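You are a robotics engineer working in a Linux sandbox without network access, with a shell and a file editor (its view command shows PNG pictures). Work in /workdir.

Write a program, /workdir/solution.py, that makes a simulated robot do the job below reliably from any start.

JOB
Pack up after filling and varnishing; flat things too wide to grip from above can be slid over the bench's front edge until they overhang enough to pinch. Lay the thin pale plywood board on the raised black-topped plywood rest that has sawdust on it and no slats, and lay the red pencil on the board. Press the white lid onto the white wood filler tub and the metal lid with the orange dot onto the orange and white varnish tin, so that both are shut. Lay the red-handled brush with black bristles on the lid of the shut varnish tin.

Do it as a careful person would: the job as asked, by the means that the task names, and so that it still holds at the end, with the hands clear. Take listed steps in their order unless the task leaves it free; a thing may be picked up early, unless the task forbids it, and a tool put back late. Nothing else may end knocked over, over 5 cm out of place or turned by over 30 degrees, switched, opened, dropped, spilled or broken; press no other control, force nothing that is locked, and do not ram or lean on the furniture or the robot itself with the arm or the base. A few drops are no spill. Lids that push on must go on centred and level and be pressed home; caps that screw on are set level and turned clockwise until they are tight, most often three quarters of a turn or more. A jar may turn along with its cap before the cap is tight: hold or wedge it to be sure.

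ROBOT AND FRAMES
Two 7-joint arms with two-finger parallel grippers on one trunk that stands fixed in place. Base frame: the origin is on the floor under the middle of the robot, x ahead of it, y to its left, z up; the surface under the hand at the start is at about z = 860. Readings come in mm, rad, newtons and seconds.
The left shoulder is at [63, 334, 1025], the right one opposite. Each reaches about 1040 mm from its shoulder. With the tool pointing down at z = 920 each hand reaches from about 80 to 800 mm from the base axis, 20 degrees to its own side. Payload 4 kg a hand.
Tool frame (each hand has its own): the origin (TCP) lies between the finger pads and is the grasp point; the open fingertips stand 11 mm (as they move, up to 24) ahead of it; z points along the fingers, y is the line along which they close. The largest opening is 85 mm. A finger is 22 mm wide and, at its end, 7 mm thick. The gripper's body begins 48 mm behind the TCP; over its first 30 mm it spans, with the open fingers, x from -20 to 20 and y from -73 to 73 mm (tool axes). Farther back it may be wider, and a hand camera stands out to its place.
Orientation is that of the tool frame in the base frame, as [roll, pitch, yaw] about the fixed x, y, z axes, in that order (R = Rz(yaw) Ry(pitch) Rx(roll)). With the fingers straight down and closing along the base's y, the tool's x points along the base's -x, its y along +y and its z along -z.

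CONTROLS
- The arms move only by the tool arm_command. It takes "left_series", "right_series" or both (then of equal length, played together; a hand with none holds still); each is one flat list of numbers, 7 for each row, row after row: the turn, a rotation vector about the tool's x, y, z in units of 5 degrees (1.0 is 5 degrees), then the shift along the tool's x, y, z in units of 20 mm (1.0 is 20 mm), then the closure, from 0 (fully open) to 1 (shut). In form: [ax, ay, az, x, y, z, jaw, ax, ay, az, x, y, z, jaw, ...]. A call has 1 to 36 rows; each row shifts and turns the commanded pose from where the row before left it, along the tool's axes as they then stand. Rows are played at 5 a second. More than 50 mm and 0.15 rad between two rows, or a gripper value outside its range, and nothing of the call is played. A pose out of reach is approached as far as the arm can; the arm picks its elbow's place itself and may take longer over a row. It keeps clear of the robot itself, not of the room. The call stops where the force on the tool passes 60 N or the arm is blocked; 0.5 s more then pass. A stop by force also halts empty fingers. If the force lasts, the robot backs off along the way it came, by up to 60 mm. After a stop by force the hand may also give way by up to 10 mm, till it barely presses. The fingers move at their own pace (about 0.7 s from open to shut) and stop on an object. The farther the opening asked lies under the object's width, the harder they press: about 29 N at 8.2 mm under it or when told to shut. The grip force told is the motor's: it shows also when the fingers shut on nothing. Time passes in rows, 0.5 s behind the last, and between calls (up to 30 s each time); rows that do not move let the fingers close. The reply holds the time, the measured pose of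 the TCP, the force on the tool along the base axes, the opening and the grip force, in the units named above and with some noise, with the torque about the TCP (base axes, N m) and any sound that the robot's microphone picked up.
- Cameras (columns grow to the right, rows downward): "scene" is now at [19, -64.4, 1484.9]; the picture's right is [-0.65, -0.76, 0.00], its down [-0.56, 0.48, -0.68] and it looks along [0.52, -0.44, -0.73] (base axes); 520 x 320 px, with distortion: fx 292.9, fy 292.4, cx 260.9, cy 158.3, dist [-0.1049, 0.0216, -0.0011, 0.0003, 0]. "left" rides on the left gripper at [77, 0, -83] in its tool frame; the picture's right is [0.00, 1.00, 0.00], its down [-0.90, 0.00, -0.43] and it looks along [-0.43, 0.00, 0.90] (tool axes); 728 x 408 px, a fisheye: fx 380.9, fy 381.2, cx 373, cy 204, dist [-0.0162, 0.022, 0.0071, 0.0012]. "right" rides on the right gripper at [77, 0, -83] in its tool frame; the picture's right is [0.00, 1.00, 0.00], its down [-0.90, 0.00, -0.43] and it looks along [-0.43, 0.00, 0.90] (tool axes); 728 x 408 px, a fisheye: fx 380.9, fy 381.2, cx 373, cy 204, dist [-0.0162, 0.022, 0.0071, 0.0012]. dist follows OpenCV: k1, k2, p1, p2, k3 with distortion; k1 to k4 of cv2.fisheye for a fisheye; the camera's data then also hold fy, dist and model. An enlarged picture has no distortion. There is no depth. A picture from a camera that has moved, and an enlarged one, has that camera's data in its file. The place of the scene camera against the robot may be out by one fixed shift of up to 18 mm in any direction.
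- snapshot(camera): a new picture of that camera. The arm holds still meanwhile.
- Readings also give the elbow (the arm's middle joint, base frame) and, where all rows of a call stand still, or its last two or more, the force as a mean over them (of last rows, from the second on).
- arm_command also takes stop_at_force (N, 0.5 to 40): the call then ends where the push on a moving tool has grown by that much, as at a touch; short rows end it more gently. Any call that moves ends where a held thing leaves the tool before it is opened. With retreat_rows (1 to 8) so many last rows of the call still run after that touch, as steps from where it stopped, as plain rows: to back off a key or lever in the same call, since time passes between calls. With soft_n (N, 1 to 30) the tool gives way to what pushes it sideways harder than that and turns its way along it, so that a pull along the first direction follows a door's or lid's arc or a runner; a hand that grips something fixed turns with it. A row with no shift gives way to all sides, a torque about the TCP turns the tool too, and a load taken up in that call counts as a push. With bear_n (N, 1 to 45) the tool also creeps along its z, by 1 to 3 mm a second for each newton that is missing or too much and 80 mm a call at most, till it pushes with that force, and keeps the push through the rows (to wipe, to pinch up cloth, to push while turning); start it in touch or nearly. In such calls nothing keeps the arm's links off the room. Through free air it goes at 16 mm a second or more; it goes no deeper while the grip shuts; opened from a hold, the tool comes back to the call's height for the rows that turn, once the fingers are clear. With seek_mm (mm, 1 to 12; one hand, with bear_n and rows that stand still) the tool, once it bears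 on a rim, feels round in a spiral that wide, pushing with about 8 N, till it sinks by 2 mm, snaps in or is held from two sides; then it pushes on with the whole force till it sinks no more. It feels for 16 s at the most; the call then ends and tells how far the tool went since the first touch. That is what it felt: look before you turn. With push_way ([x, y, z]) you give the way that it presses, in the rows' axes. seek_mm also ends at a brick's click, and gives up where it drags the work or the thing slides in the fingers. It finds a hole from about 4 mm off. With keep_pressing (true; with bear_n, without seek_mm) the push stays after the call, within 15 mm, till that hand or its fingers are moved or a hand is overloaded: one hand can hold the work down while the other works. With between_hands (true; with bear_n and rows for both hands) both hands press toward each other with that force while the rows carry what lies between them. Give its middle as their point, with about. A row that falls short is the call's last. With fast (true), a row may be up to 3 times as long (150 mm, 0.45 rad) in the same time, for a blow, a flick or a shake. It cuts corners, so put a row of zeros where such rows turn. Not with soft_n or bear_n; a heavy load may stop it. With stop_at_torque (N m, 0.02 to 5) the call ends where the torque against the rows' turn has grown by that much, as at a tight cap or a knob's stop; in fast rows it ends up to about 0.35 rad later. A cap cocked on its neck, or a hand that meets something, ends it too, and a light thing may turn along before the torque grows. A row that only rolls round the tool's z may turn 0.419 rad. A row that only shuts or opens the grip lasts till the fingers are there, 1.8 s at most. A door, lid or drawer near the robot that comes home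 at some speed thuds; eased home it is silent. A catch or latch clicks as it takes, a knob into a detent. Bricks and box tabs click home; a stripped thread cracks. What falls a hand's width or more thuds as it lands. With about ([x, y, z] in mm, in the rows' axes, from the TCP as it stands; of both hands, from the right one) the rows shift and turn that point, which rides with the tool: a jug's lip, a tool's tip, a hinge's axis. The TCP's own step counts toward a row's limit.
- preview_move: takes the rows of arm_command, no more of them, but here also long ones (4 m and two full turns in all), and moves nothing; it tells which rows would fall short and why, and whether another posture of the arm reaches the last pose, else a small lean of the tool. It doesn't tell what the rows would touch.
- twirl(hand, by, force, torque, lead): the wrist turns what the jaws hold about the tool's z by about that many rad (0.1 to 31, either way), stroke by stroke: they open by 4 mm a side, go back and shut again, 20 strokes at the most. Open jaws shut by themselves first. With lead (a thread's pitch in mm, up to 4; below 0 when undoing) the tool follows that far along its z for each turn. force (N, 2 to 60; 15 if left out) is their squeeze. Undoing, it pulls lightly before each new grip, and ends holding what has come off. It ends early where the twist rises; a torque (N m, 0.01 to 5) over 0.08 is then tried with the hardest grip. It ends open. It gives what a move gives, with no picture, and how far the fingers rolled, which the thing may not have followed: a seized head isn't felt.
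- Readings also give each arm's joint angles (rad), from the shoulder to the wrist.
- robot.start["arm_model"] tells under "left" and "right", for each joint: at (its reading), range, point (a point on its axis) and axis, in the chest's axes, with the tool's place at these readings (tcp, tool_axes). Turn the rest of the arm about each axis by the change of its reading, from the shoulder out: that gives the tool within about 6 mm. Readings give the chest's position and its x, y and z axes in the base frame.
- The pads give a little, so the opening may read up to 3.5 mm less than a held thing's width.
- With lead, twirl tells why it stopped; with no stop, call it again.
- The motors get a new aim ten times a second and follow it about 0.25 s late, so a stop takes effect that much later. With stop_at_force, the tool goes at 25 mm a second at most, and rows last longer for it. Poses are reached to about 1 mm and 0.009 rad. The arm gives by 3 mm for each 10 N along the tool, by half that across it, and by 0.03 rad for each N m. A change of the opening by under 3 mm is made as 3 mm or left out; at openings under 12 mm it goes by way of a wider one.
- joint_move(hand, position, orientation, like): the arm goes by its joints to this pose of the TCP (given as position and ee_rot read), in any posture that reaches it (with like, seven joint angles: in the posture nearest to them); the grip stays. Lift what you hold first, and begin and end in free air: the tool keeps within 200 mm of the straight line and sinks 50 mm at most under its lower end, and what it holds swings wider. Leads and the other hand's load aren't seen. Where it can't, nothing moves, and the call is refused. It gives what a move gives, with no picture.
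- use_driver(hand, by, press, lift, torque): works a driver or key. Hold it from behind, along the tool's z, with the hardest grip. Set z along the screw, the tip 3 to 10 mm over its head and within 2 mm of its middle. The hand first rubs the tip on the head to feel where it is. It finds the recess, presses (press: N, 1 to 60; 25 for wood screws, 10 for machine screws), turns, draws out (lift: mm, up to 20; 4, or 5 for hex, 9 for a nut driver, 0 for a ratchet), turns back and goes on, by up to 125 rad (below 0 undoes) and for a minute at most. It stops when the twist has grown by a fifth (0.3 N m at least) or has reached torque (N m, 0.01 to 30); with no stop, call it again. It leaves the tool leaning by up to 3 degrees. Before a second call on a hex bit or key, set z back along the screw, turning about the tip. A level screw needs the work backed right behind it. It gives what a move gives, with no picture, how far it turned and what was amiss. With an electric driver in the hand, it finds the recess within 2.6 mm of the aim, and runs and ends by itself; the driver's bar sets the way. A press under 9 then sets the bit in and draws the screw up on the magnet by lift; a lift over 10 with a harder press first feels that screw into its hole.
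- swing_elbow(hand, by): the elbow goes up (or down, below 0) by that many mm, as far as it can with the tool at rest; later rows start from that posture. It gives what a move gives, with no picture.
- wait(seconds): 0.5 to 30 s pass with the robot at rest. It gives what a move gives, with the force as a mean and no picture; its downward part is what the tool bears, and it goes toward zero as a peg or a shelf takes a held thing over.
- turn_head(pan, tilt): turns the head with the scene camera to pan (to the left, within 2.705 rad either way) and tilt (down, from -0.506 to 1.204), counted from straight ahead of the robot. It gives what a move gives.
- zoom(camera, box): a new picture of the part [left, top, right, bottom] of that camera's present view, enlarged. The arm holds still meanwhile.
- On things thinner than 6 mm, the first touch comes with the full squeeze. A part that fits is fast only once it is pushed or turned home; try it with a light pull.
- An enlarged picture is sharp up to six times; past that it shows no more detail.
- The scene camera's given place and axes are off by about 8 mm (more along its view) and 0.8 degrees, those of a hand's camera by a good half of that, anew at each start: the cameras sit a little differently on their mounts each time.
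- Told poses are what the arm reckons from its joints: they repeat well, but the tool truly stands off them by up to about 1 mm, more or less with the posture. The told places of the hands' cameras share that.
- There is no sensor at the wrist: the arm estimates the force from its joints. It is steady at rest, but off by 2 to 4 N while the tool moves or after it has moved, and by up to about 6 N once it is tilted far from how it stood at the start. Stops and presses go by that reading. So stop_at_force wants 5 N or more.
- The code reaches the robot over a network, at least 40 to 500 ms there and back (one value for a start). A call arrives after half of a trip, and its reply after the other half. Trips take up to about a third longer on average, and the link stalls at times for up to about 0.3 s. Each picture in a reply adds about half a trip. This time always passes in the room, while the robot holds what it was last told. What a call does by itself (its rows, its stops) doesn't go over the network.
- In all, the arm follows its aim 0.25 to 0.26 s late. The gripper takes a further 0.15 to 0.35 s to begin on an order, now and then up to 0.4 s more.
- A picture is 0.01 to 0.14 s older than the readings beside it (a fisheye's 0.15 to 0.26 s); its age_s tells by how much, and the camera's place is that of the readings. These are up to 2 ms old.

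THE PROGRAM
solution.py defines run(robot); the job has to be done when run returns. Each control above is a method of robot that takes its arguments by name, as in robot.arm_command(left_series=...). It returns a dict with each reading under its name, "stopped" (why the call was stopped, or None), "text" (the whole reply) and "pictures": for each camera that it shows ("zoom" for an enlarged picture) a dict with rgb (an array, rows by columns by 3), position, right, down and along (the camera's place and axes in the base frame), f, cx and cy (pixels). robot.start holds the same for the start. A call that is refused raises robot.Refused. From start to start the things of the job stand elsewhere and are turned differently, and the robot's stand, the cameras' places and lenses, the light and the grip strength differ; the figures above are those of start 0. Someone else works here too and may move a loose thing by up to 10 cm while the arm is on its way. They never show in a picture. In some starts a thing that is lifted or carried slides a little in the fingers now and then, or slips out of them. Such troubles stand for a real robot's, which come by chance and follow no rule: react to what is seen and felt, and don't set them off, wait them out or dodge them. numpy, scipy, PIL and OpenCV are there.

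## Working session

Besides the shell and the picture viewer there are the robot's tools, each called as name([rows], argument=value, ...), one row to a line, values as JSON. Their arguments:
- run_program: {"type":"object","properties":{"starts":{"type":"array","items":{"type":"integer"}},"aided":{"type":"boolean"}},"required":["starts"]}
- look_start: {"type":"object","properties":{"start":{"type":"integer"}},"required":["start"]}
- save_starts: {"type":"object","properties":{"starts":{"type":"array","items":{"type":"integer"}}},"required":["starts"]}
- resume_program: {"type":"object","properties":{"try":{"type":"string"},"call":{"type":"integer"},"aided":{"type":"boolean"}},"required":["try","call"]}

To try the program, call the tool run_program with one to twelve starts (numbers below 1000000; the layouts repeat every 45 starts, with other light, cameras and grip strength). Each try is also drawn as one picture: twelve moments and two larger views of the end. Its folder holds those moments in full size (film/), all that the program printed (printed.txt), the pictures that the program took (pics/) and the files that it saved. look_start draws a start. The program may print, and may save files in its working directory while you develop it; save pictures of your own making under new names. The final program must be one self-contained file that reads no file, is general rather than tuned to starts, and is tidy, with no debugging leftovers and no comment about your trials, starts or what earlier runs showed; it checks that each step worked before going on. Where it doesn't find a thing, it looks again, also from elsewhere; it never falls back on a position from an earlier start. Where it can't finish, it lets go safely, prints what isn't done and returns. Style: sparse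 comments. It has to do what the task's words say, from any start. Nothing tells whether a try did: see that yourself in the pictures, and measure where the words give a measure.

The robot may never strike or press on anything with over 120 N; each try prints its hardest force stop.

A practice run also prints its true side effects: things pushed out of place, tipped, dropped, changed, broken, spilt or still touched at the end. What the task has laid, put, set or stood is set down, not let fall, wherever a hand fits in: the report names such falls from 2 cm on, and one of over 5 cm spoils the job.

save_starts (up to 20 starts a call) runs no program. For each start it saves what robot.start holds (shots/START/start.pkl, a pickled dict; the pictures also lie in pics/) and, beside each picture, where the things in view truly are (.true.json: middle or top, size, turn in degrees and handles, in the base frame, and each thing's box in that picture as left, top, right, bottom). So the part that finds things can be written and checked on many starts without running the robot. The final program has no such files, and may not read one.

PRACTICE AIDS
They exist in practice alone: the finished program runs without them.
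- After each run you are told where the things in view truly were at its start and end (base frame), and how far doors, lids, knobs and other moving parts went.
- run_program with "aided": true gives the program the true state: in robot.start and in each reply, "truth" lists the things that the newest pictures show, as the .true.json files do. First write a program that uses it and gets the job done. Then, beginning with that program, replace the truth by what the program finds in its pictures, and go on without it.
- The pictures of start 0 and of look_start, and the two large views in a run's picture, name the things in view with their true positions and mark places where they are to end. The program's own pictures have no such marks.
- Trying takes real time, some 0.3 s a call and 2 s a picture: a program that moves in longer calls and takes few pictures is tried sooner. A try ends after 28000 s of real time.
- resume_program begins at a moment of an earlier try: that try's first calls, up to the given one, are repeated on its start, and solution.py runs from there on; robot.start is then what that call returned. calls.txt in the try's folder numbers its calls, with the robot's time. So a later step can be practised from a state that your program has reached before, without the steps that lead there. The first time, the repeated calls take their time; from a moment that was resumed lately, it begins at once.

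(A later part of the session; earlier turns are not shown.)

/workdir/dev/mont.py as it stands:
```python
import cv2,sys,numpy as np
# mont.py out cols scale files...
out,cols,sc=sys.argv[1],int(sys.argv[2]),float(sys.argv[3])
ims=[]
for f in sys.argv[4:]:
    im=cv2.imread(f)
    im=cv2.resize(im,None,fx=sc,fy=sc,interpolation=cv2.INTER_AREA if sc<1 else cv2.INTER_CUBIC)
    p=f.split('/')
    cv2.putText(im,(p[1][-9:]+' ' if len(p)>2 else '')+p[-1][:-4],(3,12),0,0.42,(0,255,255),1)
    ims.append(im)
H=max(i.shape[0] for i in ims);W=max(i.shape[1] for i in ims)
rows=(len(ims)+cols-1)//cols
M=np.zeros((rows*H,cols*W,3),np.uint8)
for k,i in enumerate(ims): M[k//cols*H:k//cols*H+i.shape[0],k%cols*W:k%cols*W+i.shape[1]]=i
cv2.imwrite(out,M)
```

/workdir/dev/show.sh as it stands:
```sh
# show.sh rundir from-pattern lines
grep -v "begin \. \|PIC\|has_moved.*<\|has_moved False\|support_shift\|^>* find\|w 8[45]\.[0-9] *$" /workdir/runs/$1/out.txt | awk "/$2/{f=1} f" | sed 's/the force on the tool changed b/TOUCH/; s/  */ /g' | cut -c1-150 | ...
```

run_program(starts=[0,5,8,11,16,19,22,37,17], aided=true)

```text
start 0: the program ran to its end; ended at 703 s after 400 calls; force stops 0; side effects: none; picture: runs/018_start0/film.png
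truly, at the start (base frame, mm): plywood shim middle [506.0, -419.0, 864.0], turned -135.0 degrees; left plywood rest top [629.0, -163.0, 970.0], turned -135.0 degrees; wood filler tub middle [437.0, -629.0, 917.0], turned 42.0 degrees; wood varnish tin middle [214.0, -857.0, 918.0], turned 24.0 degrees; glue brush middle [377.0, -769.0, 867.0], turned -9.0 degrees; lid middle [170.0, -552.0, 862.0], turned -135.0 degrees; pencil middle [320.0, -569.0, 864.0], turned -142.0 degrees; filler tub lid middle [290.0, -431.0, 865.0], turned -135.0 degrees; spare clamp pad middle [610.0, -345.0, 974.0], turned -110.0 degrees
truly, at the end (base frame, mm): plywood shim middle [632.0, -162.0, 974.0], turned -134.0 degrees; left plywood rest top [629.0, -163.0, 970.0], turned -135.0 degrees; wood filler tub middle [437.0, -630.0, 917.0], turned 41.0 degrees; wood varnish tin middle [213.0, -858.0, 918.0], turned 24.0 degrees; glue brush middle [377.0, -769.0, 867.0], turned -9.0 degrees; lid middle [208.0, -857.0, 979.0], turned -159.0 degrees; pencil middle [632.0, -164.0, 983.0], turned 136.0 degrees; sanded pine slat middle [-118.0, -803.0, 980.0], turned -135.0 degrees; sanded pine slat middle [-98.0, -824.0, 1000.0], turned -135.0 degrees; rough cut pine slat middle [-81.0, -849.0, 1020.0], turned -135.0 degrees; rough cut pine slat middle [-49.0, -876.0, 1020.0], turned -135.0 degrees; rough cut pine slat middle [-20.0, -905.0, 1020.0], turned -135.0 degrees
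truly, parts that move: bar clamp jaw slides from -10 (shut) to 230 (open) mm: -0.6 at the start, -0.6 to -0.6 on the way, -0.6 at the end; bar clamp jaw slides from -16 (shut) to 227 (open) mm: -0.6 at the start, -0.6 to -0.6 on the way, -0.6 at the end; toolbox latch turns from 0 (shut) to 100 (open) degrees: 0 at the start, 0 to 0 on the way, 0 at the end; white spray bottle trigger turns from 0 (shut) to 22 (open) degrees: -0 at the start, -0 to -0 on the way, -0 at the end; blue spray bottle trigger turns from 0 (shut) to 22 (open) degrees: -0 at the start, -0 to -0 on the way, -0 at the end
calib view not reached left 4.5415926535897935
calib view not reached left 1.7415926535897932
Not done: shut the varnish tin, lay the brush on the tin (no arm reaches there).

start 5: the program ran to its end; ended at 348 s after 161 calls; force stops 0; side effects: left shim on the floor; picture: runs/018_start5/film.png
truly, at the start (base frame, mm): plywood shim middle [383.0, 471.0, 864.0], turned -45.0 degrees; left plywood rest top [127.0, 594.0, 970.0], turned -45.0 degrees; wood filler tub middle [565.0, 425.0, 917.0], turned -178.0 degrees; wood varnish tin middle [713.0, 364.0, 918.0], turned -8.0 degrees; glue brush middle [689.0, 132.0, 867.0], turned 45.0 degrees; lid middle [516.0, 134.0, 862.0], turned -45.0 degrees; pencil middle [495.0, 339.0, 864.0], turned -45.0 degrees; spare clamp pad middle [309.0, 575.0, 974.0], turned -20.0 degrees; filler tub lid middle [396.0, 255.0, 865.0], turned -45.0 degrees; white pail middle [355.0, 677.0, 903.0], turned -45.0 degrees; grey shop rag middle [575.0, 624.0, 874.0], its own corners [[480.0, 615.0, 880.0], [560.0, 610.0, 861.0], [662.0, 589.0, 861.0], [605.0, 702.0, 872.0]], 40% lying open
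truly, at the end (base frame, mm): plywood shim middle [305.0, 467.0, 46.0], turned 31.0 degrees; left plywood rest top [127.0, 594.0, 970.0], turned -45.0 degrees; wood filler tub middle [565.0, 425.0, 917.0], turned -178.0 degrees; wood varnish tin middle [713.0, 364.0, 918.0], turned -8.0 degrees; glue brush middle [689.0, 132.0, 867.0], turned 45.0 degrees; lid middle [516.0, 134.0, 862.0], turned -45.0 degrees; pencil middle [495.0, 339.0, 864.0], turned -45.0 degrees; toolbox handle middle [42.0, 972.0, 1072.0], turned to -0.0 degrees (shut 0.0, open 90.0)
truly, parts that move: bar clamp screw handle turns from -180 (shut) to 1440 (open) degrees: 0 at the start, 0 to 0 on the way, 0 at the end; bar clamp screw handle turns from -180 (shut) to 1440 (open) degrees: 0 at the start, 0 to 0 on the way, 0 at the end; bar clamp jaw slides from -16 (shut) to 227 (open) mm: -0.6 at the start, -0.6 to -0.6 on the way, -0.6 at the end; bar clamp jaw slides from -10 (shut) to 230 (open) mm: -0.6 at the start, -0.6 to -0.6 on the way, -0.6 at the end; toolbox handle turns from 0 (shut) to 90 (open) degrees: -0 at the start, -0 to -0 on the way, -0 at the end; toolbox lid turns from 0 (shut) to 105 (open) degrees: -0 at the start, -0 to -0 on the way, -0 at the end; white spray bottle trigger turns from 0 (shut) to 22 (open) degrees: -0 at the start, -0 to -0 on the way, -0 at the end; bar clamp screw handle turns from -180 (shut) to 1440 (open) degrees: 0 at the start, 0 to 0 on the way, 0 at the end
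Not done: lay the board on the rest, lay the pencil on the board, shut the filler tub, shut the varnish tin, lay the brush on the tin (no arm reaches there).

start 8: the program ran to its end; ended at 634 s after 328 calls; force stops 0; side effects: none; picture: runs/018_start8/film.png
truly, at the start (base frame, mm): plywood shim middle [604.0, 12.0, 864.0], turned -90.0 degrees; left plywood rest top [510.0, 280.0, 970.0], turned -90.0 degrees; wood filler tub middle [725.0, -240.0, 917.0], turned -147.0 degrees; wood varnish tin middle [741.0, -553.0, 918.0], turned -97.0 degrees; glue brush middle [774.0, -356.0, 867.0], turned -15.0 degrees; lid middle [460.0, -320.0, 862.0], turned -90.0 degrees; pencil middle [588.0, -147.0, 864.0], turned 129.0 degrees; spare clamp pad middle [625.0, 137.0, 974.0], turned -65.0 degrees; filler tub lid middle [460.0, -150.0, 865.0], turned -90.0 degrees
truly, at the end (base frame, mm): plywood shim middle [514.0, 280.0, 974.0], turned -58.0 degrees; left plywood rest top [510.0, 280.0, 970.0], turned -90.0 degrees; wood filler tub middle [725.0, -240.0, 917.0], turned -147.0 degrees; wood varnish tin middle [741.0, -553.0, 918.0], turned -97.0 degrees; glue brush middle [737.0, -550.0, 988.0], turned -37.0 degrees; lid middle [741.0, -553.0, 979.0], turned -109.0 degrees; pencil middle [515.0, 281.0, 983.0], turned -148.0 degrees; sanded pine slat middle [434.0, -702.0, 980.0], turned -90.0 degrees; sanded pine slat middle [463.0, -702.0, 1000.0], turned -90.0 degrees; rough cut pine slat middle [493.0, -708.0, 1020.0], turned -90.0 degrees
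truly, parts that move: toolbox latch turns from 0 (shut) to 100 (open) degrees: 0 at the start, 0 to 0 on the way, 0 at the end; toolbox handle turns from 0 (shut) to 90 (open) degrees: -0 at the start, -0 to -0 on the way, -0 at the end; blue spray bottle trigger turns from 0 (shut) to 22 (open) degrees: -0 at the start, -0 to -0 on the way, -0 at the end; white spray bottle trigger turns from 0 (shut) to 22 (open) degrees: -0 at the start, -0 to -0 on the way, -0 at the end; toolbox lid turns from 0 (shut) to 105 (open) degrees: -0 at the start, -0 to -0 on the way, -0 at the end; bar clamp jaw slides from -16 (shut) to 227 (open) mm: -0.6 at the start, -0.6 to -0.6 on the way, -0.6 at the end; bar clamp jaw slides from -10 (shut) to 230 (open) mm: -0.6 at the start, -0.6 to -0.6 on the way, -0.6 at the end

start 11: the program ran to its end; ended at 616 s after 368 calls; force stops 0; side effects: none; picture: runs/018_start11/film.png
truly, at the start (base frame, mm): plywood shim middle [554.0, 62.0, 864.0], turned -90.0 degrees; left plywood rest top [460.0, 330.0, 970.0], turned -90.0 degrees; wood filler tub middle [644.0, -201.0, 917.0], turned -18.0 degrees; wood varnish tin middle [668.0, -447.0, 918.0], turned -82.0 degrees; glue brush middle [391.0, -384.0, 867.0], turned 7.0 degrees; lid middle [410.0, -270.0, 862.0], turned -90.0 degrees; pencil middle [686.0, -86.0, 864.0], turned 179.0 degrees; spare clamp pad middle [575.0, 187.0, 974.0], turned -65.0 degrees; filler tub lid middle [410.0, -100.0, 865.0], turned -90.0 degrees; white pail middle [680.0, 228.0, 903.0], turned -90.0 degrees; grey shop rag middle [798.0, 34.0, 874.0], its own corners [[724.0, 95.0, 880.0], [777.0, 35.0, 861.0], [835.0, -52.0, 861.0], [874.0, 68.0, 872.0]], 40%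 lying open; sanded pine slat middle [413.0, -652.0, 1000.0], turned -90.0 degrees; rough cut pine slat middle [443.0, -658.0, 1020.0], turned -90.0 degrees; sanded pine slat middle [384.0, -652.0, 980.0], turned -90.0 degrees; rough cut pine slat middle [484.0, -654.0, 1020.0], turned -90.0 degrees; sanded pine slat middle [425.0, -656.0, 980.0], turned -90.0 degrees
truly, at the end (base frame, mm): plywood shim middle [463.0, 330.0, 974.0], turned -57.0 degrees; left plywood rest top [460.0, 330.0, 970.0], turned -90.0 degrees; wood filler tub middle [645.0, -201.0, 917.0], turned -18.0 degrees; wood varnish tin middle [669.0, -448.0, 918.0], turned -82.0 degrees; glue brush middle [391.0, -384.0, 867.0], turned 7.0 degrees; lid middle [665.0, -452.0, 979.0], turned -99.0 degrees; pencil middle [462.0, 329.0, 983.0], turned -146.0 degrees; sanded pine slat middle [384.0, -652.0, 980.0], turned -90.0 degrees; sanded pine slat middle [413.0, -652.0, 1000.0], turned -90.0 degrees; rough cut pine slat middle [443.0, -658.0, 1020.0], turned -90.0 degrees; sanded pine slat middle [425.0, -656.0, 980.0], turned -90.0 degrees; sanded pine slat middle [455.0, -661.0, 1000.0], turned -90.0 degrees; rough cut pine slat middle [484.0, -654.0, 1020.0], turned -90.0 degrees; sanded pine slat middle [467.0, -652.0, 980.0], turned -90.0 degrees
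truly, parts that move: toolbox handle turns from 0 (shut) to 90 (open) degrees: -0 at the start, -0 to -0 on the way, -0 at the end; toolbox latch turns from 0 (shut) to 100 (open) degrees: 0 at the start, 0 to 0 on the way, 0 at the end; toolbox lid turns from 0 (shut) to 105 (open) degrees: -0 at the start, -0 to -0 on the way, -0 at the end; bar clamp jaw slides from -16 (shut) to 227 (open) mm: -0.6 at the start, -0.6 to -0.6 on the way, -0.6 at the end; blue spray bottle trigger turns from 0 (shut) to 22 (open) degrees: -0 at the start, -0 to -0 on the way, -0 at the end; white spray bottle trigger turns from 0 (shut) to 22 (open) degrees: -0 at the start, -0 to -0 on the way, -0 at the end; bar clamp screw handle turns from -180 (shut) to 1440 (open) degrees: 0 at the start, 0 to 0 on the way, 0 at the end; bar clamp jaw slides from -10 (shut) to 230 (open) mm: -0.6 at the start, -0.6 to -0.6 on the way, -0.6 at the end
Not done: shut the varnish tin, lay the brush on the tin (no arm reaches there).

start 16: the program ran to its end; ended at 595 s after 328 calls; force stops 0; side effects: none; picture: runs/018_start16/film.png
truly, at the start (base frame, mm): plywood shim middle [654.0, 112.0, 864.0], turned -90.0 degrees; left plywood rest top [560.0, 380.0, 970.0], turned -90.0 degrees; wood filler tub middle [736.0, -112.0, 917.0], turned 169.0 degrees; wood varnish tin middle [711.0, -245.0, 918.0], turned 13.0 degrees; glue brush middle [780.0, -433.0, 867.0], turned 65.0 degrees; lid middle [510.0, -220.0, 862.0], turned -90.0 degrees; pencil middle [613.0, -84.0, 864.0], turned -69.0 degrees; filler tub lid middle [510.0, -50.0, 865.0], turned -90.0 degrees; sanded pine slat middle [513.0, -602.0, 1000.0], turned -90.0 degrees; sanded pine slat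 middle [484.0, -602.0, 980.0], turned -90.0 degrees; alcohol bottle cap middle [760.0, 525.0, 1014.0], turned -55.0 degrees; rough cut pine slat middle [543.0, -608.0, 1020.0], turned -90.0 degrees; sanded pine slat middle [525.0, -606.0, 980.0], turned -90.0 degrees
truly, at the end (base frame, mm): plywood shim middle [565.0, 380.0, 974.0], turned -56.0 degrees; left plywood rest top [560.0, 380.0, 970.0], turned -90.0 degrees; wood filler tub middle [737.0, -112.0, 917.0], turned 169.0 degrees; wood varnish tin middle [712.0, -245.0, 918.0], turned 13.0 degrees; glue brush middle [705.0, -245.0, 987.0], turned 11.0 degrees; lid middle [710.0, -244.0, 979.0], turned -93.0 degrees; pencil middle [564.0, 381.0, 983.0], turned 34.0 degrees
truly, parts that move: toolbox handle turns from 0 (shut) to 90 (open) degrees: -0 at the start, -0 to -0 on the way, -0 at the end; toolbox latch turns from 0 (shut) to 100 (open) degrees: 0 at the start, 0 to 0 on the way, 0 at the end; bar clamp jaw slides from -16 (shut) to 227 (open) mm: -0.6 at the start, -0.6 to -0.6 on the way, -0.6 at the end; bar clamp jaw slides from -10 (shut) to 230 (open) mm: -0.6 at the start, -0.6 to -0.6 on the way, -0.6 at the end; white spray bottle trigger turns from 0 (shut) to 22 (open) degrees: -0 at the start, -0 to -0 on the way, -0 at the end; blue spray bottle trigger turns from 0 (shut) to 22 (open) degrees: -0 at the start, -0 to -0 on the way, -0 at the end; toolbox lid turns from 0 (shut) to 105 (open) degrees: -0 at the start, -0 to -0 on the way, -0 at the end; bar clamp screw handle turns from -180 (shut) to 1440 (open) degrees: 0 at the start, 0 to 0 on the way, 0 at the end

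start 19: the program ran to its end; ended at 668 s after 321 calls; force stops 0; side effects: none; picture: runs/018_start19/film.png
truly, at the start (base frame, mm): plywood shim middle [654.0, 62.0, 864.0], turned -90.0 degrees; left plywood rest top [560.0, 330.0, 970.0], turned -90.0 degrees; wood filler tub middle [732.0, -80.0, 917.0], turned 6.0 degrees; wood varnish tin middle [722.0, -360.0, 918.0], turned 78.0 degrees; glue brush middle [864.0, -230.0, 867.0], turned -85.0 degrees; lid middle [510.0, -270.0, 862.0], turned -90.0 degrees; pencil middle [588.0, -159.0, 864.0], turned 95.0 degrees; toolbox handle middle [767.0, 658.0, 1072.0], turned to -0.0 degrees (shut 0.0, open 90.0); toolbox latch middle [763.0, 593.0, 1009.0], turned to 0.0 degrees (shut 0.0, open 100.0); alcohol bottle cap middle [760.0, 475.0, 1014.0], turned -55.0 degrees; toolbox lid middle [770.0, 700.0, 1049.0], turned to -0.0 degrees (shut 0.0, open 105.0); filler tub lid middle [510.0, -100.0, 865.0], turned -90.0 degrees; rubbing alcohol bottle middle [760.0, 475.0, 939.0], turned -55.0 degrees; black toolbox middle [770.0, 700.0, 927.0], turned -4.0 degrees; blue spray bottle trigger middle [875.0, 520.0, 1056.0], turned to -0.0 degrees (shut 0.0, open 22.0); hand brush middle [530.0, 980.0, 899.0], turned -84.0 degrees
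truly, at the end (base frame, mm): plywood shim middle [562.0, 332.0, 974.0], turned -72.0 degrees; left plywood rest top [560.0, 330.0, 970.0], turned -90.0 degrees; wood filler tub middle [732.0, -80.0, 917.0], turned 6.0 degrees; wood varnish tin middle [722.0, -360.0, 918.0], turned 78.0 degrees; glue brush middle [714.0, -361.0, 987.0], turned -3.0 degrees; lid middle [721.0, -361.0, 979.0], turned -107.0 degrees; pencil middle [560.0, 332.0, 983.0], turned -161.0 degrees
truly, parts that move: toolbox handle turns from 0 (shut) to 90 (open) degrees: -0 at the start, -0 to -0 on the way, -0 at the end; toolbox latch turns from 0 (shut) to 100 (open) degrees: 0 at the start, 0 to 0 on the way, 0 at the end; toolbox lid turns from 0 (shut) to 105 (open) degrees: -0 at the start, -0 to -0 on the way, -0 at the end; blue spray bottle trigger turns from 0 (shut) to 22 (open) degrees: -0 at the start, -0 to -0 on the way, -0 at the end; bar clamp jaw slides from -16 (shut) to 227 (open) mm: -0.6 at the start, -0.6 to -0.6 on the way, -0.6 at the end; bar clamp jaw slides from -10 (shut) to 230 (open) mm: -0.6 at the start, -0.6 to -0.6 on the way, -0.6 at the end; white spray bottle trigger turns from 0 (shut) to 22 (open) degrees: -0 at the start, -0 to -0 on the way, -0 at the end; bar clamp screw handle turns from -180 (shut) to 1440 (open) degrees: 0 at the start, 0 to 0 on the way, 0 at the end

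start 22: the program ran to its end; ended at 679 s after 354 calls; force stops 0; side effects: none; picture: runs/018_start22/film.png
truly, at the start (base frame, mm): plywood shim middle [504.0, 162.0, 864.0], turned -90.0 degrees; left plywood rest top [410.0, 430.0, 970.0], turned -90.0 degrees; wood filler tub middle [642.0, -29.0, 917.0], turned 133.0 degrees; wood varnish tin middle [696.0, -324.0, 918.0], turned -15.0 degrees; glue brush middle [557.0, -336.0, 867.0], turned 87.0 degrees; lid middle [360.0, -170.0, 862.0], turned -90.0 degrees; pencil middle [465.0, -157.0, 864.0], turned -125.0 degrees; spare clamp pad middle [525.0, 287.0, 974.0], turned -65.0 degrees; filler tub lid middle [360.0, 0.0, 865.0], turned -90.0 degrees; white pail middle [630.0, 328.0, 903.0], turned -90.0 degrees; grey shop rag middle [748.0, 134.0, 874.0], its own corners [[674.0, 195.0, 880.0], [727.0, 135.0, 861.0], [785.0, 48.0, 861.0], [824.0, 168.0, 872.0]], 40% lying open; rough cut pine slat middle [393.0, -558.0, 1020.0], turned -90.0 degrees; sanded pine slat middle [363.0, -552.0, 1000.0], turned -90.0 degrees; rough cut pine slat middle [434.0, -554.0, 1020.0], turned -90.0 degrees; sanded pine slat middle [334.0, -552.0, 980.0], turned -90.0 degrees; sanded pine slat middle [405.0, -561.0, 1000.0], turned -90.0 degrees
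truly, at the end (base frame, mm): plywood shim middle [411.0, 423.0, 974.0], turned -57.0 degrees; left plywood rest top [410.0, 430.0, 970.0], turned -90.0 degrees; wood filler tub middle [642.0, -29.0, 917.0], turned 133.0 degrees; wood varnish tin middle [696.0, -324.0, 918.0], turned -15.0 degrees; glue brush middle [557.0, -336.0, 867.0], turned 87.0 degrees; lid middle [360.0, -170.0, 862.0], turned -90.0 degrees; pencil middle [410.0, 423.0, 983.0], turned 33.0 degrees; sanded pine slat middle [334.0, -552.0, 980.0], turned -90.0 degrees; sanded pine slat middle [363.0, -552.0, 1000.0], turned -90.0 degrees; rough cut pine slat middle [393.0, -558.0, 1020.0], turned -90.0 degrees; sanded pine slat middle [375.0, -555.0, 980.0], turned -90.0 degrees; sanded pine slat middle [405.0, -561.0, 1000.0], turned -90.0 degrees; rough cut pine slat middle [434.0, -554.0, 1020.0], turned -90.0 degrees; sanded pine slat middle [417.0, -552.0, 980.0], turned -90.0 degrees; sanded pine slat middle [446.0, -562.0, 1000.0], turned -90.0 degrees
truly, parts that move: toolbox latch turns from 0 (shut) to 100 (open) degrees: 0 at the start, 0 to 0 on the way, 0 at the end; toolbox handle turns from 0 (shut) to 90 (open) degrees: -0 at the start, -0 to -0 on the way, -0 at the end; blue spray bottle trigger turns from 0 (shut) to 22 (open) degrees: -0 at the start, -0 to -0 on the way, -0 at the end; toolbox lid turns from 0 (shut) to 105 (open) degrees: -0 at the start, -0 to -0 on the way, -0 at the end; bar clamp jaw slides from -16 (shut) to 227 (open) mm: -0.6 at the start, -0.6 to -0.6 on the way, -0.6 at the end; bar clamp screw handle turns from -180 (shut) to 1440 (open) degrees: 0 at the start, 0 to 0 on the way, 0 at the end; bar clamp jaw slides from -10 (shut) to 230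 (open) mm: -0.6 at the start, -0.6 to -0.6 on the way, -0.6 at the end; white spray bottle trigger turns from 0 (shut) to 22 (open) degrees: -0 at the start, -0 to -0 on the way, -0 at the end
Not done: shut the filler tub, shut the varnish tin, lay the brush on the tin (the fingers did not come down on the white lid).

start 37: the program ran to its end; ended at 664 s after 398 calls; force stops 0; side effects: spilled 142 ml or g; pail was pushed out of place; shelf small paint tin was pushed out of place; filler was pushed out of place; something was spilt; picture: runs/018_start37/film.png
truly, at the start (base frame, mm): plywood shim middle [604.0, 62.0, 864.0], turned -90.0 degrees; left plywood rest top [510.0, 330.0, 970.0], turned -90.0 degrees; wood filler tub middle [774.0, -109.0, 917.0], turned 161.0 degrees; wood varnish tin middle [790.0, -248.0, 918.0], turned -156.0 degrees; glue brush middle [540.0, -349.0, 867.0], turned -3.0 degrees; lid middle [460.0, -270.0, 862.0], turned -90.0 degrees; pencil middle [384.0, -53.0, 864.0], turned 90.0 degrees; spare clamp pad middle [625.0, 187.0, 974.0], turned -65.0 degrees; filler tub lid middle [460.0, -100.0, 865.0], turned -90.0 degrees
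truly, at the end (base frame, mm): plywood shim middle [516.0, 333.0, 974.0], turned -54.0 degrees; left plywood rest top [510.0, 330.0, 970.0], turned -90.0 degrees; wood filler tub middle [860.0, -106.0, 917.0], turned -154.0 degrees; wood varnish tin middle [870.0, 72.0, 919.0], turned 57.0 degrees; glue brush middle [540.0, -349.0, 867.0], turned -3.0 degrees; lid middle [991.0, -277.0, 862.0], turned 80.0 degrees; pencil middle [515.0, 333.0, 983.0], turned -144.0 degrees; sanded pine slat middle [434.0, -652.0, 980.0], turned -90.0 degrees; sanded pine slat middle [463.0, -652.0, 1000.0], turned -90.0 degrees; rough cut pine slat middle [493.0, -658.0, 1020.0], turned -90.0 degrees
truly, parts that move: toolbox latch turns from 0 (shut) to 100 (open) degrees: 0 at the start, 0 to 0 on the way, 0 at the end; toolbox handle turns from 0 (shut) to 90 (open) degrees: -0 at the start, -0 to -0 on the way, -0 at the end; blue spray bottle trigger turns from 0 (shut) to 22 (open) degrees: -0 at the start, -0 to -0 on the way, -0 at the end; white spray bottle trigger turns from 0 (shut) to 22 (open) degrees: -0 at the start, -0 to -0 on the way, -0 at the end; toolbox lid turns from 0 (shut) to 105 (open) degrees: -0 at the start, -0 to -0 on the way, -0 at the end; bar clamp screw handle turns from -180 (shut) to 1440 (open) degrees: 0 at the start, 0 to 0 on the way, 0 at the end; bar clamp screw handle turns from -180 (shut) to 1440 (open) degrees: 0 at the start, 0 to 0 on the way, 0 at the end; bar clamp jaw slides from -16 (shut) to 227 (open) mm: -0.6 at the start, -0.6 to -0.6 on the way, -0.6 at the end
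Not done: shut the varnish tin, lay the brush on the tin (no arm reaches there).

start 17: the program ran to its end; ended at 638 s after 357 calls; force stops 0; side effects: none; picture: runs/018_start17/film.png
truly, at the start (base frame, mm): plywood shim middle [654.0, 112.0, 864.0], turned -90.0 degrees; left plywood rest top [560.0, 380.0, 970.0], turned -90.0 degrees; wood filler tub middle [677.0, -48.0, 917.0], turned -130.0 degrees; wood varnish tin middle [846.0, -451.0, 918.0], turned -1.0 degrees; glue brush middle [596.0, -326.0, 867.0], turned 11.0 degrees; lid middle [510.0, -220.0, 862.0], turned -90.0 degrees; pencil middle [712.0, -155.0, 864.0], turned -1.0 degrees; sanded pine slat middle [513.0, -602.0, 1000.0], turned -90.0 degrees; rough cut pine slat middle [543.0, -608.0, 1020.0], turned -90.0 degrees; sanded pine slat middle [484.0, -602.0, 980.0], turned -90.0 degrees; sanded pine slat middle [525.0, -606.0, 980.0], turned -90.0 degrees; rough cut pine slat middle [584.0, -604.0, 1020.0], turned -90.0 degrees; sanded pine slat middle [555.0, -611.0, 1000.0], turned -90.0 degrees; sanded pine slat middle [567.0, -602.0, 980.0], turned -90.0 degrees; sanded pine slat middle [596.0, -612.0, 1000.0], turned -90.0 degrees; rough cut pine slat middle [626.0, -604.0, 1020.0], turned -90.0 degrees
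truly, at the end (base frame, mm): plywood shim middle [565.0, 381.0, 974.0], turned -59.0 degrees; left plywood rest top [560.0, 380.0, 970.0], turned -90.0 degrees; wood filler tub middle [677.0, -48.0, 917.0], turned -129.0 degrees; wood varnish tin middle [846.0, -451.0, 918.0], turned -1.0 degrees; glue brush middle [839.0, -452.0, 987.0], turned -19.0 degrees; lid middle [844.0, -455.0, 979.0], turned -97.0 degrees; pencil middle [565.0, 380.0, 983.0], turned 31.0 degrees
truly, parts that move: toolbox handle turns from 0 (shut) to 90 (open) degrees: -0 at the start, -0 to -0 on the way, -0 at the end; toolbox latch turns from 0 (shut) to 100 (open) degrees: 0 at the start, 0 to 0 on the way, 0 at the end; bar clamp jaw slides from -16 (shut) to 227 (open) mm: -0.6 at the start, -0.6 to -0.6 on the way, -0.6 at the end; bar clamp jaw slides from -10 (shut) to 230 (open) mm: -0.6 at the start, -0.6 to -0.6 on the way, -0.6 at the end; white spray bottle trigger turns from 0 (shut) to 22 (open) degrees: -0 at the start, -0 to -0 on the way, -0 at the end; toolbox lid turns from 0 (shut) to 105 (open) degrees: -0 at the start, -0 to -0 on the way, -0 at the end; bar clamp screw handle turns from -180 (shut) to 1440 (open) degrees: 0 at the start, 0 to 0 on the way, 0 at the end; blue spray bottle trigger turns from 0 (shut) to 22 (open) degrees: -0 at the start, -0 to -0 on the way, -0 at the end
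```

```bash
cd /workdir; tail -qn1 runs/018_start*/out.txt | tr '\n' ' '; echo; sh dev/show.sh 018_start5 lay_board 45; echo ------; sh dev/show.sh 018_start37 "shut tin" 60 | tail -42
```

```text
REAL 1146 CPU 80 REAL 908 CPU 30 REAL 913 CPU 43 REAL 1006 CPU 51 REAL 957 CPU 34 REAL 985 CPU 95 REAL 3141 CPU 33 REAL 519 CPU 99 REAL 950 CPU 34 
> lay_board
>>> begin .
<<< begin (right cost 0.40 z[ 0.2 0.6 -0.8] q[ 1. 0.7 -0.4 1. 0.4 0.8 -0.2]) cpu0.0
<< find <board 383.0 471.0 45 z860> cpu0.1
>> pinch_and_set <board 383.0 471.0 45 z860> .
>>> slide_to_edge <board 383.0 471.0 45 z860> .
>>>> drag [<board 383.0 471.0 45 z860> <board 279.7 367.7 45 z860>]
>>>>> begin .
 64 116s a l [380.9 474.5 962.5] F [ 0.2 0.1 -0.8] w 50.5 
<<<<< begin (left cost 0.70 z[-0.2 0.2 -1. ] q[-2.5 -1.2 -1.2 1.8 -0.8 1.6 -0.8]) cpu0.7
 65 117s a l [380.3 474.7 908.6] F [-1. -0.2 -1.3] w 50.5 
 67 122s a l [379.9 474.3 892.4] F [-0.1 -1. -1.2] w 50.5 stop=5.0 TOUCH 
 69 129s a l [276.5 369.1 891.8] F [3.8 4.5 7.8] w 51.3 bear=9.0 
 TRUE board 294 376 864 -44 0
 70 130s a l [274.7 367.8 919.3] F [-0.9 -0.5 -1. ] w 49.6 the held thing left the tool; t 
 71 131s a l [275.8 368.9 959.5] F [-0.6 -0.5 -1.6] w 49.6 
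>>>> begin .
<<<< begin (left cost 0.15 z[-0.2 0.3 -1. ] q[-1.8 -0.8 -1. 1.8 -0.4 1.7 -1.2]) cpu0.1
<<< find <board 294.0 376.0 46 z860> cpu0.1
>>> slide_to_edge <board 294.0 376.0 46 z860> .
>>>> drag [<board 294.0 376.0 46 z860> <board 282.7 364.7 45 z860>]
>>>>> begin .
 78 146s a l [292.4 379.9 962.1] F [ 0.3 -0.1 -1.1] w 50.5 
<<<<< begin (left cost 0.44 z[-0.1 0.3 -1. ] q[-2. -0.9 -1.1 2.1 -0.6 1.3 -0.9]) cpu0.3
 79 147s a l [292.1 380.4 908.6] F [-1. -1.9 -0.5] w 50.5 
 81 152s a l [292. 380.3 892.3] F [-0.2 -0.9 -0.3] w 50.5 stop=5.0 TOUCH 
 83 154s a l [280.8 366.3 892. ] F [ 0.5 0.2 10.5] w 49.9 bear=9.0 
 TRUE board 284 363 864 -44 0
 84 156s a l [278.5 365.3 958.7] F [-1.1 -0.7 -0.5] w 49.3 
>>>> begin .
<<<< begin (left cost 0.15 z[-0.2 0.3 -1. ] q[-1.8 -0.8 -1. 1.8 -0.4 1.7 -1.2]) cpu0.1
<<< find <board 284.0 363.0 46 z860> cpu0.1
>>> begin .
 REFUSED joint_move right [ 0.4 0.9 -0.7 2.3 -1.5 1.3 -1.1] from [-0.1 0.5 -0.2 1.8 -0.8 1.5 -0.6] it found no way there; nothing moved
 REFUSED joint_move right [ 0.2 1. -0.5 2.1 -1.6 1.3 -0.8] from [ 0. 0.8 -0.4 2. -1.2 1.4 -0.7] it found no way there; nothing moved
 100 PREVIEW right hand would fall short: row 8, 9, 10, 11 (row 8: the arm would meet the other arm; short by 50.0 mm and 0.122 rad; no clear posture 
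 102 PREVIEW right hand would fall short: row 7, 8, 9, 10 (row 7: the arm would meet the other arm; short by 46.0 mm and 0.052 rad; no clear posture r
 105 194s a r [215.5 217. 864.8] F [-1.2 -0.9 2.7] w 36.0 
<<< begin (right cost 0.64 z[-0.1 1. 0. ] q[ 0.4 1.4 -0.7 2.2 -2.3 1.2 -0.8]) cpu6.8
 106 195s a r [215.6 217. 864.8] F [-1.2 -1. 2.6] w 36.0 
 107 197s a r [212.2 261.5 863.9] F [-1.7 -0.8 3.2] w 36.0 stop=8.0 
 108 199s a r [212.1 261.6 864.5] F [-2.2 -0.4 5.8] w 8.7 
 109 203s a r [ 154.3 392.6 1037.9] F [9.1 2.6 0.7] w 8.7 
 TRUE board 70 495 1035 50 1
 110 204s a r [ 151.1 392.5 1037.4] F [14. 8.1 -1.4] w 9.3 
------
>>>> begin .
<<<< begin (right cost 0.14 z[ 0.4 0.1 -0.9] q[-1.3 0.7 -2.3 2.3 0.9 1.2 -1.1]) cpu0.1
<<< find <metal lid 393.0 -271.0 -90 z860> cpu0.1
>>> begin .
 REFUSED joint_move left [ 1.4 0.6 -0.1 2.2 1.7 1.9 -1.3] from [ 0.6 0.4 0. 1.8 1.2 1.9 -1.2] it found no way there; nothing moved
 317 550s a l [ 290.7 -242.9 862.6] F [-1.5 0.6 -3.2] w 36.5 
<<< begin (left cost 1.41 z[ 0.9 -0.3 0. ] q[ 1.5 1.3 -0.3 1.7 1.9 1.7 -1.3]) cpu1.7
 318 551s a l [ 290.5 -242.6 862.1] F [-1.6 0.3 -3.5] w 36.5 
 319 554s a l [ 332.7 -258.1 861.9] F [-1.4 0. -2.4] w 36.5 stop=8.0 
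 320 555s a l [ 332.4 -258.1 861.8] F [-1.6 -0.1 -2.4] w 3.6 
 321 561s a l [ 707.6 -232.8 1044.5] F [-0.9 1.1 -2.4] w 3.6 
 TRUE metal lid 768 -246 1045 -90 0
 TRUE metal lid 767 -246 1045 -90 0
 323 562s a l [ 708.2 -231.6 1044.3] F [-0.5 0.9 -2.7] w 3.6 
 TRUE metal lid 768 -244 1044 -90 0
 324 569s a l [ 708.8 -231.7 981.1] F [-0.1 1.2 -2.5] w 3.6 stop=6.0 
 TRUE metal lid 769 -245 981 -90 0
 325 571s a l [ 708.8 -231.7 981.2] F [-0.1 1.3 -2.5] w 12.7 
 TRUE metal lid 769 -245 979 -90 0
 326 572s a l [ 708.8 -231.7 981.2] F [-0.1 1.2 -2.6] w 30.0 
 327 574s a l [ 670.5 -217.7 980.8] F [-0.3 0.5 -3.5] w 30.0 
 328 575s a l [ 665.7 -216.2 1037.6] F [-0.5 -0.8 -3.2] w 30.0 
>> centre_lid <metal lid 768.2 -244.9 -90 z977> <tin 790.0 -248.0 -156 z860> 3.5
>>> begin .
 331 580s a l [ 686.6 -233.3 1027.5] F [-0.7 0.1 -2.5] w 52.8 
<<< begin (left cost 0.10 z[ 1. -0.1 -0. ] q[ 0.7 1.2 -0.8 1.2 2.6 1.4 -2. ]) cpu0.0
 333 582s a l [ 686.8 -233.9 1004.1] F [-1.3 -1.3 -3. ] w 52.8 
 334 584s a l [ 687. -233.9 973.4] F [-1.6 0.7 -1.2] w 52.8 stop=7.0 
 336 588s a l [ 728.1 -239.4 972.5] F [-0.9 0.5 -2.8] w 52.8 stop=10.0 
 TRUE tin 838 -291 923 -159 3
 TRUE metal lid 903 -334 980 -109 11
 337 589s a l [ 714.1 -237.1 973.7] F [ 0.3 0.1 -2.8] w 52.8 
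 TRUE tin 789 -240 925 159 7
 TRUE metal lid 997 -285 879 109 19
 338 590s a l [ 714. -237.7 1028.2] F [-0.1 0.6 -4.5] w 52.8 
 TRUE tub 773 -98 917 161 0
 TRUE tin 807 -205 924 121 3
 TRUE metal lid 993 -278 862 75 0
 TRUE white lid 772 -98 973 -90 0
>> press_lid <metal lid 790.0 -248.0 -90 z977> <tin 790.0 -248.0 -156 z860>
>>> begin .
 TRUE tub 774 -83 917 167 0
```

```bash
cd /workdir && sh dev/show.sh 018_start37 "338 590s" 60 | cut -c1-100| grep -v "white lid\|tub"| head -24; echo -----;  sh dev/show.sh 018_start5 " 110 204s" 14; sed -n '334,337p' runs/018_start37/calls.txt | cut -c1-300
```

```text
 338 590s a l [ 714. -237.7 1028.2] F [-0.1 0.6 -4.5] w 52.8 
 TRUE tin 807 -205 924 121 3
 TRUE metal lid 993 -278 862 75 0
>> press_lid <metal lid 790.0 -248.0 -90 z977> <tin 790.0 -248.0 -156 z860>
>>> begin .
 TRUE tin 850 -177 927 143 10
 TRUE metal lid 993 -279 862 75 0
 TRUE tin 853 -179 928 -86 6
 TRUE metal lid 993 -278 862 75 0
 TRUE tin 854 -176 928 -120 7
 342 596s a l [ 771. -243.1 1054.6] F [-1.3 0. -1.7] w 19.9 
 TRUE tin 837 -177 926 -116 10
<<< begin (left cost 0.24 z[ 0.9 -0.2 -0.3] q[ 0.6 1.2 -0.9 0.8 2.1 1. -1.5]) cpu0.2
 343 597s a l [ 770.1 -243.1 1015.4] F [-1.4 -1.1 -1.5] w 19.9 
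 TRUE tin 851 -173 928 95 11
 TRUE tin 845 -176 928 41 12
<<< has_moved True cpu0.0
 345 598s a l [ 770.8 -243.7 1055. ] F [-1. -0.5 -3.1] w 19.9 
 TRUE tin 767 -178 925 135 8
!! press_lid Moved the metal lid is no longer where it was seen
! shut Moved the metal lid is no longer where it was seen
> let_go
> refresh
 TRUE tin 753 -169 928 46 11
-----
 110 204s a r [ 151.1 392.5 1037.4] F [14. 8.1 -1.4] w 9.3 
 TRUE board 64 492 1035 53 1
 111 205s a r [ 144.6 391.6 1037.4] F [14.6 10.4 -3.6] w 9.3 
 TRUE board 56 490 1036 56 1
 112 207s a r [ 145.9 393.5 1037.2] F [0. 3.3 2.1] w 8.7 stop=6.0 TOUCH 
 TRUE board 58 492 1036 56 1
!! pinch_and_set Trouble the board is caught on something
! lay_board Trouble the board is caught on something
> let_go
 113 211s a r [210.7 258.5 886.1] F [-0.5 -4.5 6. ] w 20.9 
 TRUE board 231 377 947 4 30
 114 214s a r [209.7 260.3 870.3] F [-1.5 -2.4 11.5] w 22.0 stop=8.0 
 TRUE board 230 375 940 3 35
 115 216s a r [208.9 259.5 871.2] F [-2.7 -0.3 2.4] w 36.0 OUT OF REACH 
334 583.5 s arm_command
335 583.6 s snapshot
336 587.7 s arm_command
337 589.3 s arm_command
```

```bash
cd /workdir && ls runs/018_start37/data | tail -24 | grep png | tr '\n' ' '; python dev/mont.py /tmp/m.png 2 1 runs/018_start37/data/332_left.png runs/018_start37/data/335_left.png
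```

```text
368_scene.png 371_right.png 374_right.png 375_scene.png 378_right.png 381_right.png 382_scene.png 385_right.png 388_right.png 389_scene.png 392_right.png 395_right.png 
```

View /tmp/m.png

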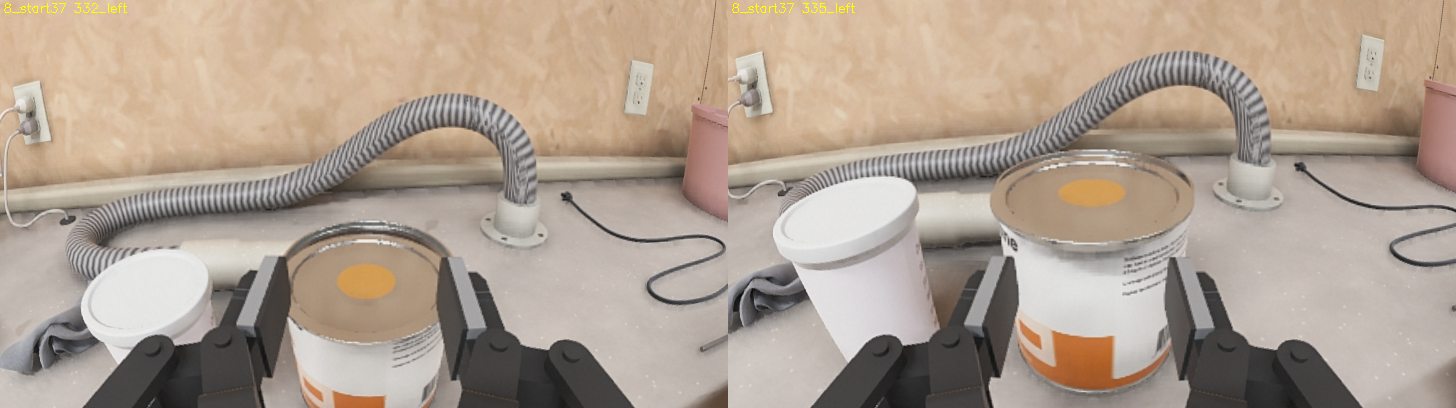

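```bash
cd /workdir && sh dev/show.sh 018_start0 "centre_lid <metal" 42 | cut -c1-130; echo -----; sh dev/show.sh 018_start11 "centre_lid <metal" 30| cut -c1-130; echo -----;  sh dev/show.sh 018_start22 "shut tub" 16| cut -c1-130
```

```text
>> centre_lid <metal lid 214.4 -832.5 -165 z977> <tin 214.0 -857.0 24 z860> 3.5
>>> begin .
 335 649s a r [ 264. -773.9 1038.4] F [-0.3 -1.3 2.5] w 52.7 
<<< begin (right cost 1.02 z[ 0. 0. -1.] q[-1.4 0.5 -0.5 1.3 0.2 1.4 -1.2]) cpu0.1
 337 650s a r [ 263.3 -773.4 1013.8] F [ 0.1 -0.3 1.7] w 52.7 
 338 652s a r [ 263.9 -774.2 983. ] F [-1. 0.4 3.1] w 52.7 stop=7.0 
 340 657s a r [ 242.1 -809.5 983.8] F [2.1 3.6 2.7] w 53.1 stop=10.0 
 TRUE tin 213 -858 919 24 0
 TRUE metal lid 208 -857 979 -159 0
 341 658s a r [ 248.7 -799.3 983.8] F [-1.4 -0.5 1.8] w 52.7 
 TRUE tin 213 -858 918 24 0
 342 659s a r [ 248.7 -799.2 1038.4] F [ 0.4 -1. 2.3] w 52.7 
>> press_lid <metal lid 214.0 -857.0 -165 z977> <tin 214.0 -857.0 24 z860>
>>> begin .
 345 663s a r [ 214.2 -857. 1061. ] F [2. 0.5 2.3] w 19.9 
<<< begin (right cost 0.05 z[ 0. 0. -1.] q[-1.5 0.6 -0.4 1. 0.2 1.6 -1.2]) cpu0.1
 346 664s a r [ 214. -857. 1021.] F [ 1.6 -0.9 1.5] w 19.9 
 348 669s a r [ 213.9 -856.9 1004.6] F [ 0.4 -0.6 3.6] w 19.9 stop=5.0 TOUCH 
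 349 676s a r [ 214.1 -857. 1004.1] F [-0.3 1.1 23.4] w 20.4 stop=30.0 
 350 678s a r [ 214.1 -856. 1061.3] F [0.8 0.7 1. ] w 19.9 
<< press_lid False cpu0.1
>>> begin .
<<< begin (right cost 0.12 z[-0.1 -0.4 -0.9] q[-1.1 0.2 0. 1.4 0.3 1.3 -0.9]) cpu0.0
<< find <metal lid 208.0 -857.0 -159 z977> cpu0.1
>> centre_lid <metal lid 208.0 -857.0 -159 z977> <tin 213.0 -858.0 24 z860> 6.0
>>> begin .
!!! begin OutOfReach no arm reaches there
!! centre_lid OutOfReach no arm reaches there
! shut OutOfReach no arm reaches there
> let_go
> refresh
> shut tin
>>> begin .
<<< begin (right cost 0.08 z[-0.1 -0.4 -0.9] q[-1.1 0.2 0. 1.4 0.3 1.2 -0.9]) cpu0.0
<< find <tin 213.0 -858.0 24 z860> cpu0.1
>>> begin .
<<< begin (right cost 0.08 z[-0.1 -0.4 -0.9] q[-1.1 0.2 0. 1.4 0.3 1.3 -0.9]) cpu0.0
<< find <metal lid 208.0 -857.0 -159 z977> cpu0.1
>> centre_lid <metal lid 208.0 -857.0 -159 z977> <tin 213.0 -858.0 24 z860> 3.5
>>> begin .
!!! begin OutOfReach no arm reaches there
!! centre_lid OutOfReach no arm reaches there
-----
>> centre_lid <metal lid 647.1 -432.4 -105 z977> <tin 668.0 -447.0 -82 z860> 3.5
>>> begin .
 303 564s a r [ 626.5 -358.3 1038.4] F [ 0.8 0. -1.6] w 52.8 
<<< begin (right cost 1.04 z[ 0. 0. -1.] q[-0.2 0.7 -0.4 1. 0.2 1.5 1.9]) cpu0.1
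 305 566s a r [ 626.7 -358.1 1013.7] F [ 1.6 -0.9 -0.5] w 52.8 
 306 567s a r [ 626.5 -358.5 982.9] F [ 0.7 -0.8 -0.2] w 52.8 stop=7.0 
 308 572s a r [ 645.3 -398.4 983.5] F [-1.7 1.9 -0.8] w 53.1 stop=10.0 
 TRUE tin 669 -448 918 -82 0
 TRUE metal lid 666 -452 979 -99 0
 309 573s a r [ 639.8 -386. 983.5] F [ 0.9 -2. -1.7] w 52.8 
 310 574s a r [ 639.6 -386.5 1038.7] F [-0.1 -2. -3.3] w 52.8 
>> press_lid <metal lid 668.0 -447.0 -105 z977> <tin 668.0 -447.0 -82 z860>
>>> begin .
 313 578s a r [ 668. -447.2 1061.4] F [-0.7 -1. -0.7] w 20.1 
<<< begin (right cost 0.09 z[ 0. 0. -1.] q[-0.2 0.8 -0. 0.5 0. 1.8 1.6]) cpu0.1
 314 579s a r [ 668.3 -447.3 1021.8] F [ 0.4 -2.4 -0.8] w 20.1 
 316 584s a r [ 668.4 -447.1 1005.1] F [ 0.3 -2.2 -0.5] w 20.1 stop=5.0 TOUCH 
 TRUE metal lid 665 -452 979 -99 0
 317 592s a r [ 668.6 -447.1 1004.6] F [-1.5 -2.1 16.8] w 20.1 stop=30.0 
 TRUE metal lid 666 -452 979 -99 0
 318 593s a r [ 667.5 -447. 1061.2] F [ 0.6 -2.1 -3.1] w 20.1 
 TRUE metal lid 665 -452 979 -99 0
<< press_lid False cpu0.1
>>> begin .
<<< begin (right cost 0.14 z[ 0.4 0.2 -0.9] q[-0.1 0.4 0.5 1.1 -0.5 1.4 1. ]) cpu0.0
<< find <metal lid 665.0 -452.0 -99 z977> cpu0.1
>> centre_lid <metal lid 665.0 -452.0 -99 z977> <tin 669.0 -448.0 -82 z860> 6.0
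>>> begin .
!!! begin OutOfReach no arm reaches there
!! centre_lid OutOfReach no arm reaches there
-----
> shut tub
>>> begin .
<<< begin (left cost 0.13 z[ 0.3 -0.2 -0.9] q[-2.1 -0.9 -1.5 1. -1.2 1.6 0.6]) cpu0.0
<< find <tub 642.0 -29.0 133 z860> cpu0.1
>>> begin .
<<< begin (left cost 0.16 z[ 0.3 -0.3 -0.9] q[-1. -0.5 -1.3 2. -0.8 1. 0.9]) cpu0.1
<< find <white lid 360.0 0.0 -90 z860> cpu0.2
>> pinch_and_set <white lid 360.0 0.0 -90 z860> <tub 642.0 -29.0 133 z860>
>>> slide_to_edge <white lid 360.0 0.0 -90 z860> <tub 642.0 -29.0 133 z860>
>>>> drag [<white lid 360.0 0.0 -90 z860> <white lid 289.0 140.0 -90 z860>]
>>>>> begin .
 207 420s a l [370.7 0. 963.1] F [-0.8 -0.4 0. ] w 29.5 
<<<<< begin (left cost 0.19 z[ 0. 0. -1.] q[-1.8 -0.6 -2.2 1.6 -0.5 1.2 0.5]) cpu0.3
 208 421s a l [369.9 -0.3 909.5] F [-1. -0.2 1.5] w 29.5 
 210 425s a l [370.1 -0.4 893.1] F [-0.6 -0.6 2.8] w 29.5 stop=5.0 TOUCH 
 212 432s a l [299.6 144.4 892.6] F [ 3.2 -6. 11.1] w 30.0 bear=9.0 
```

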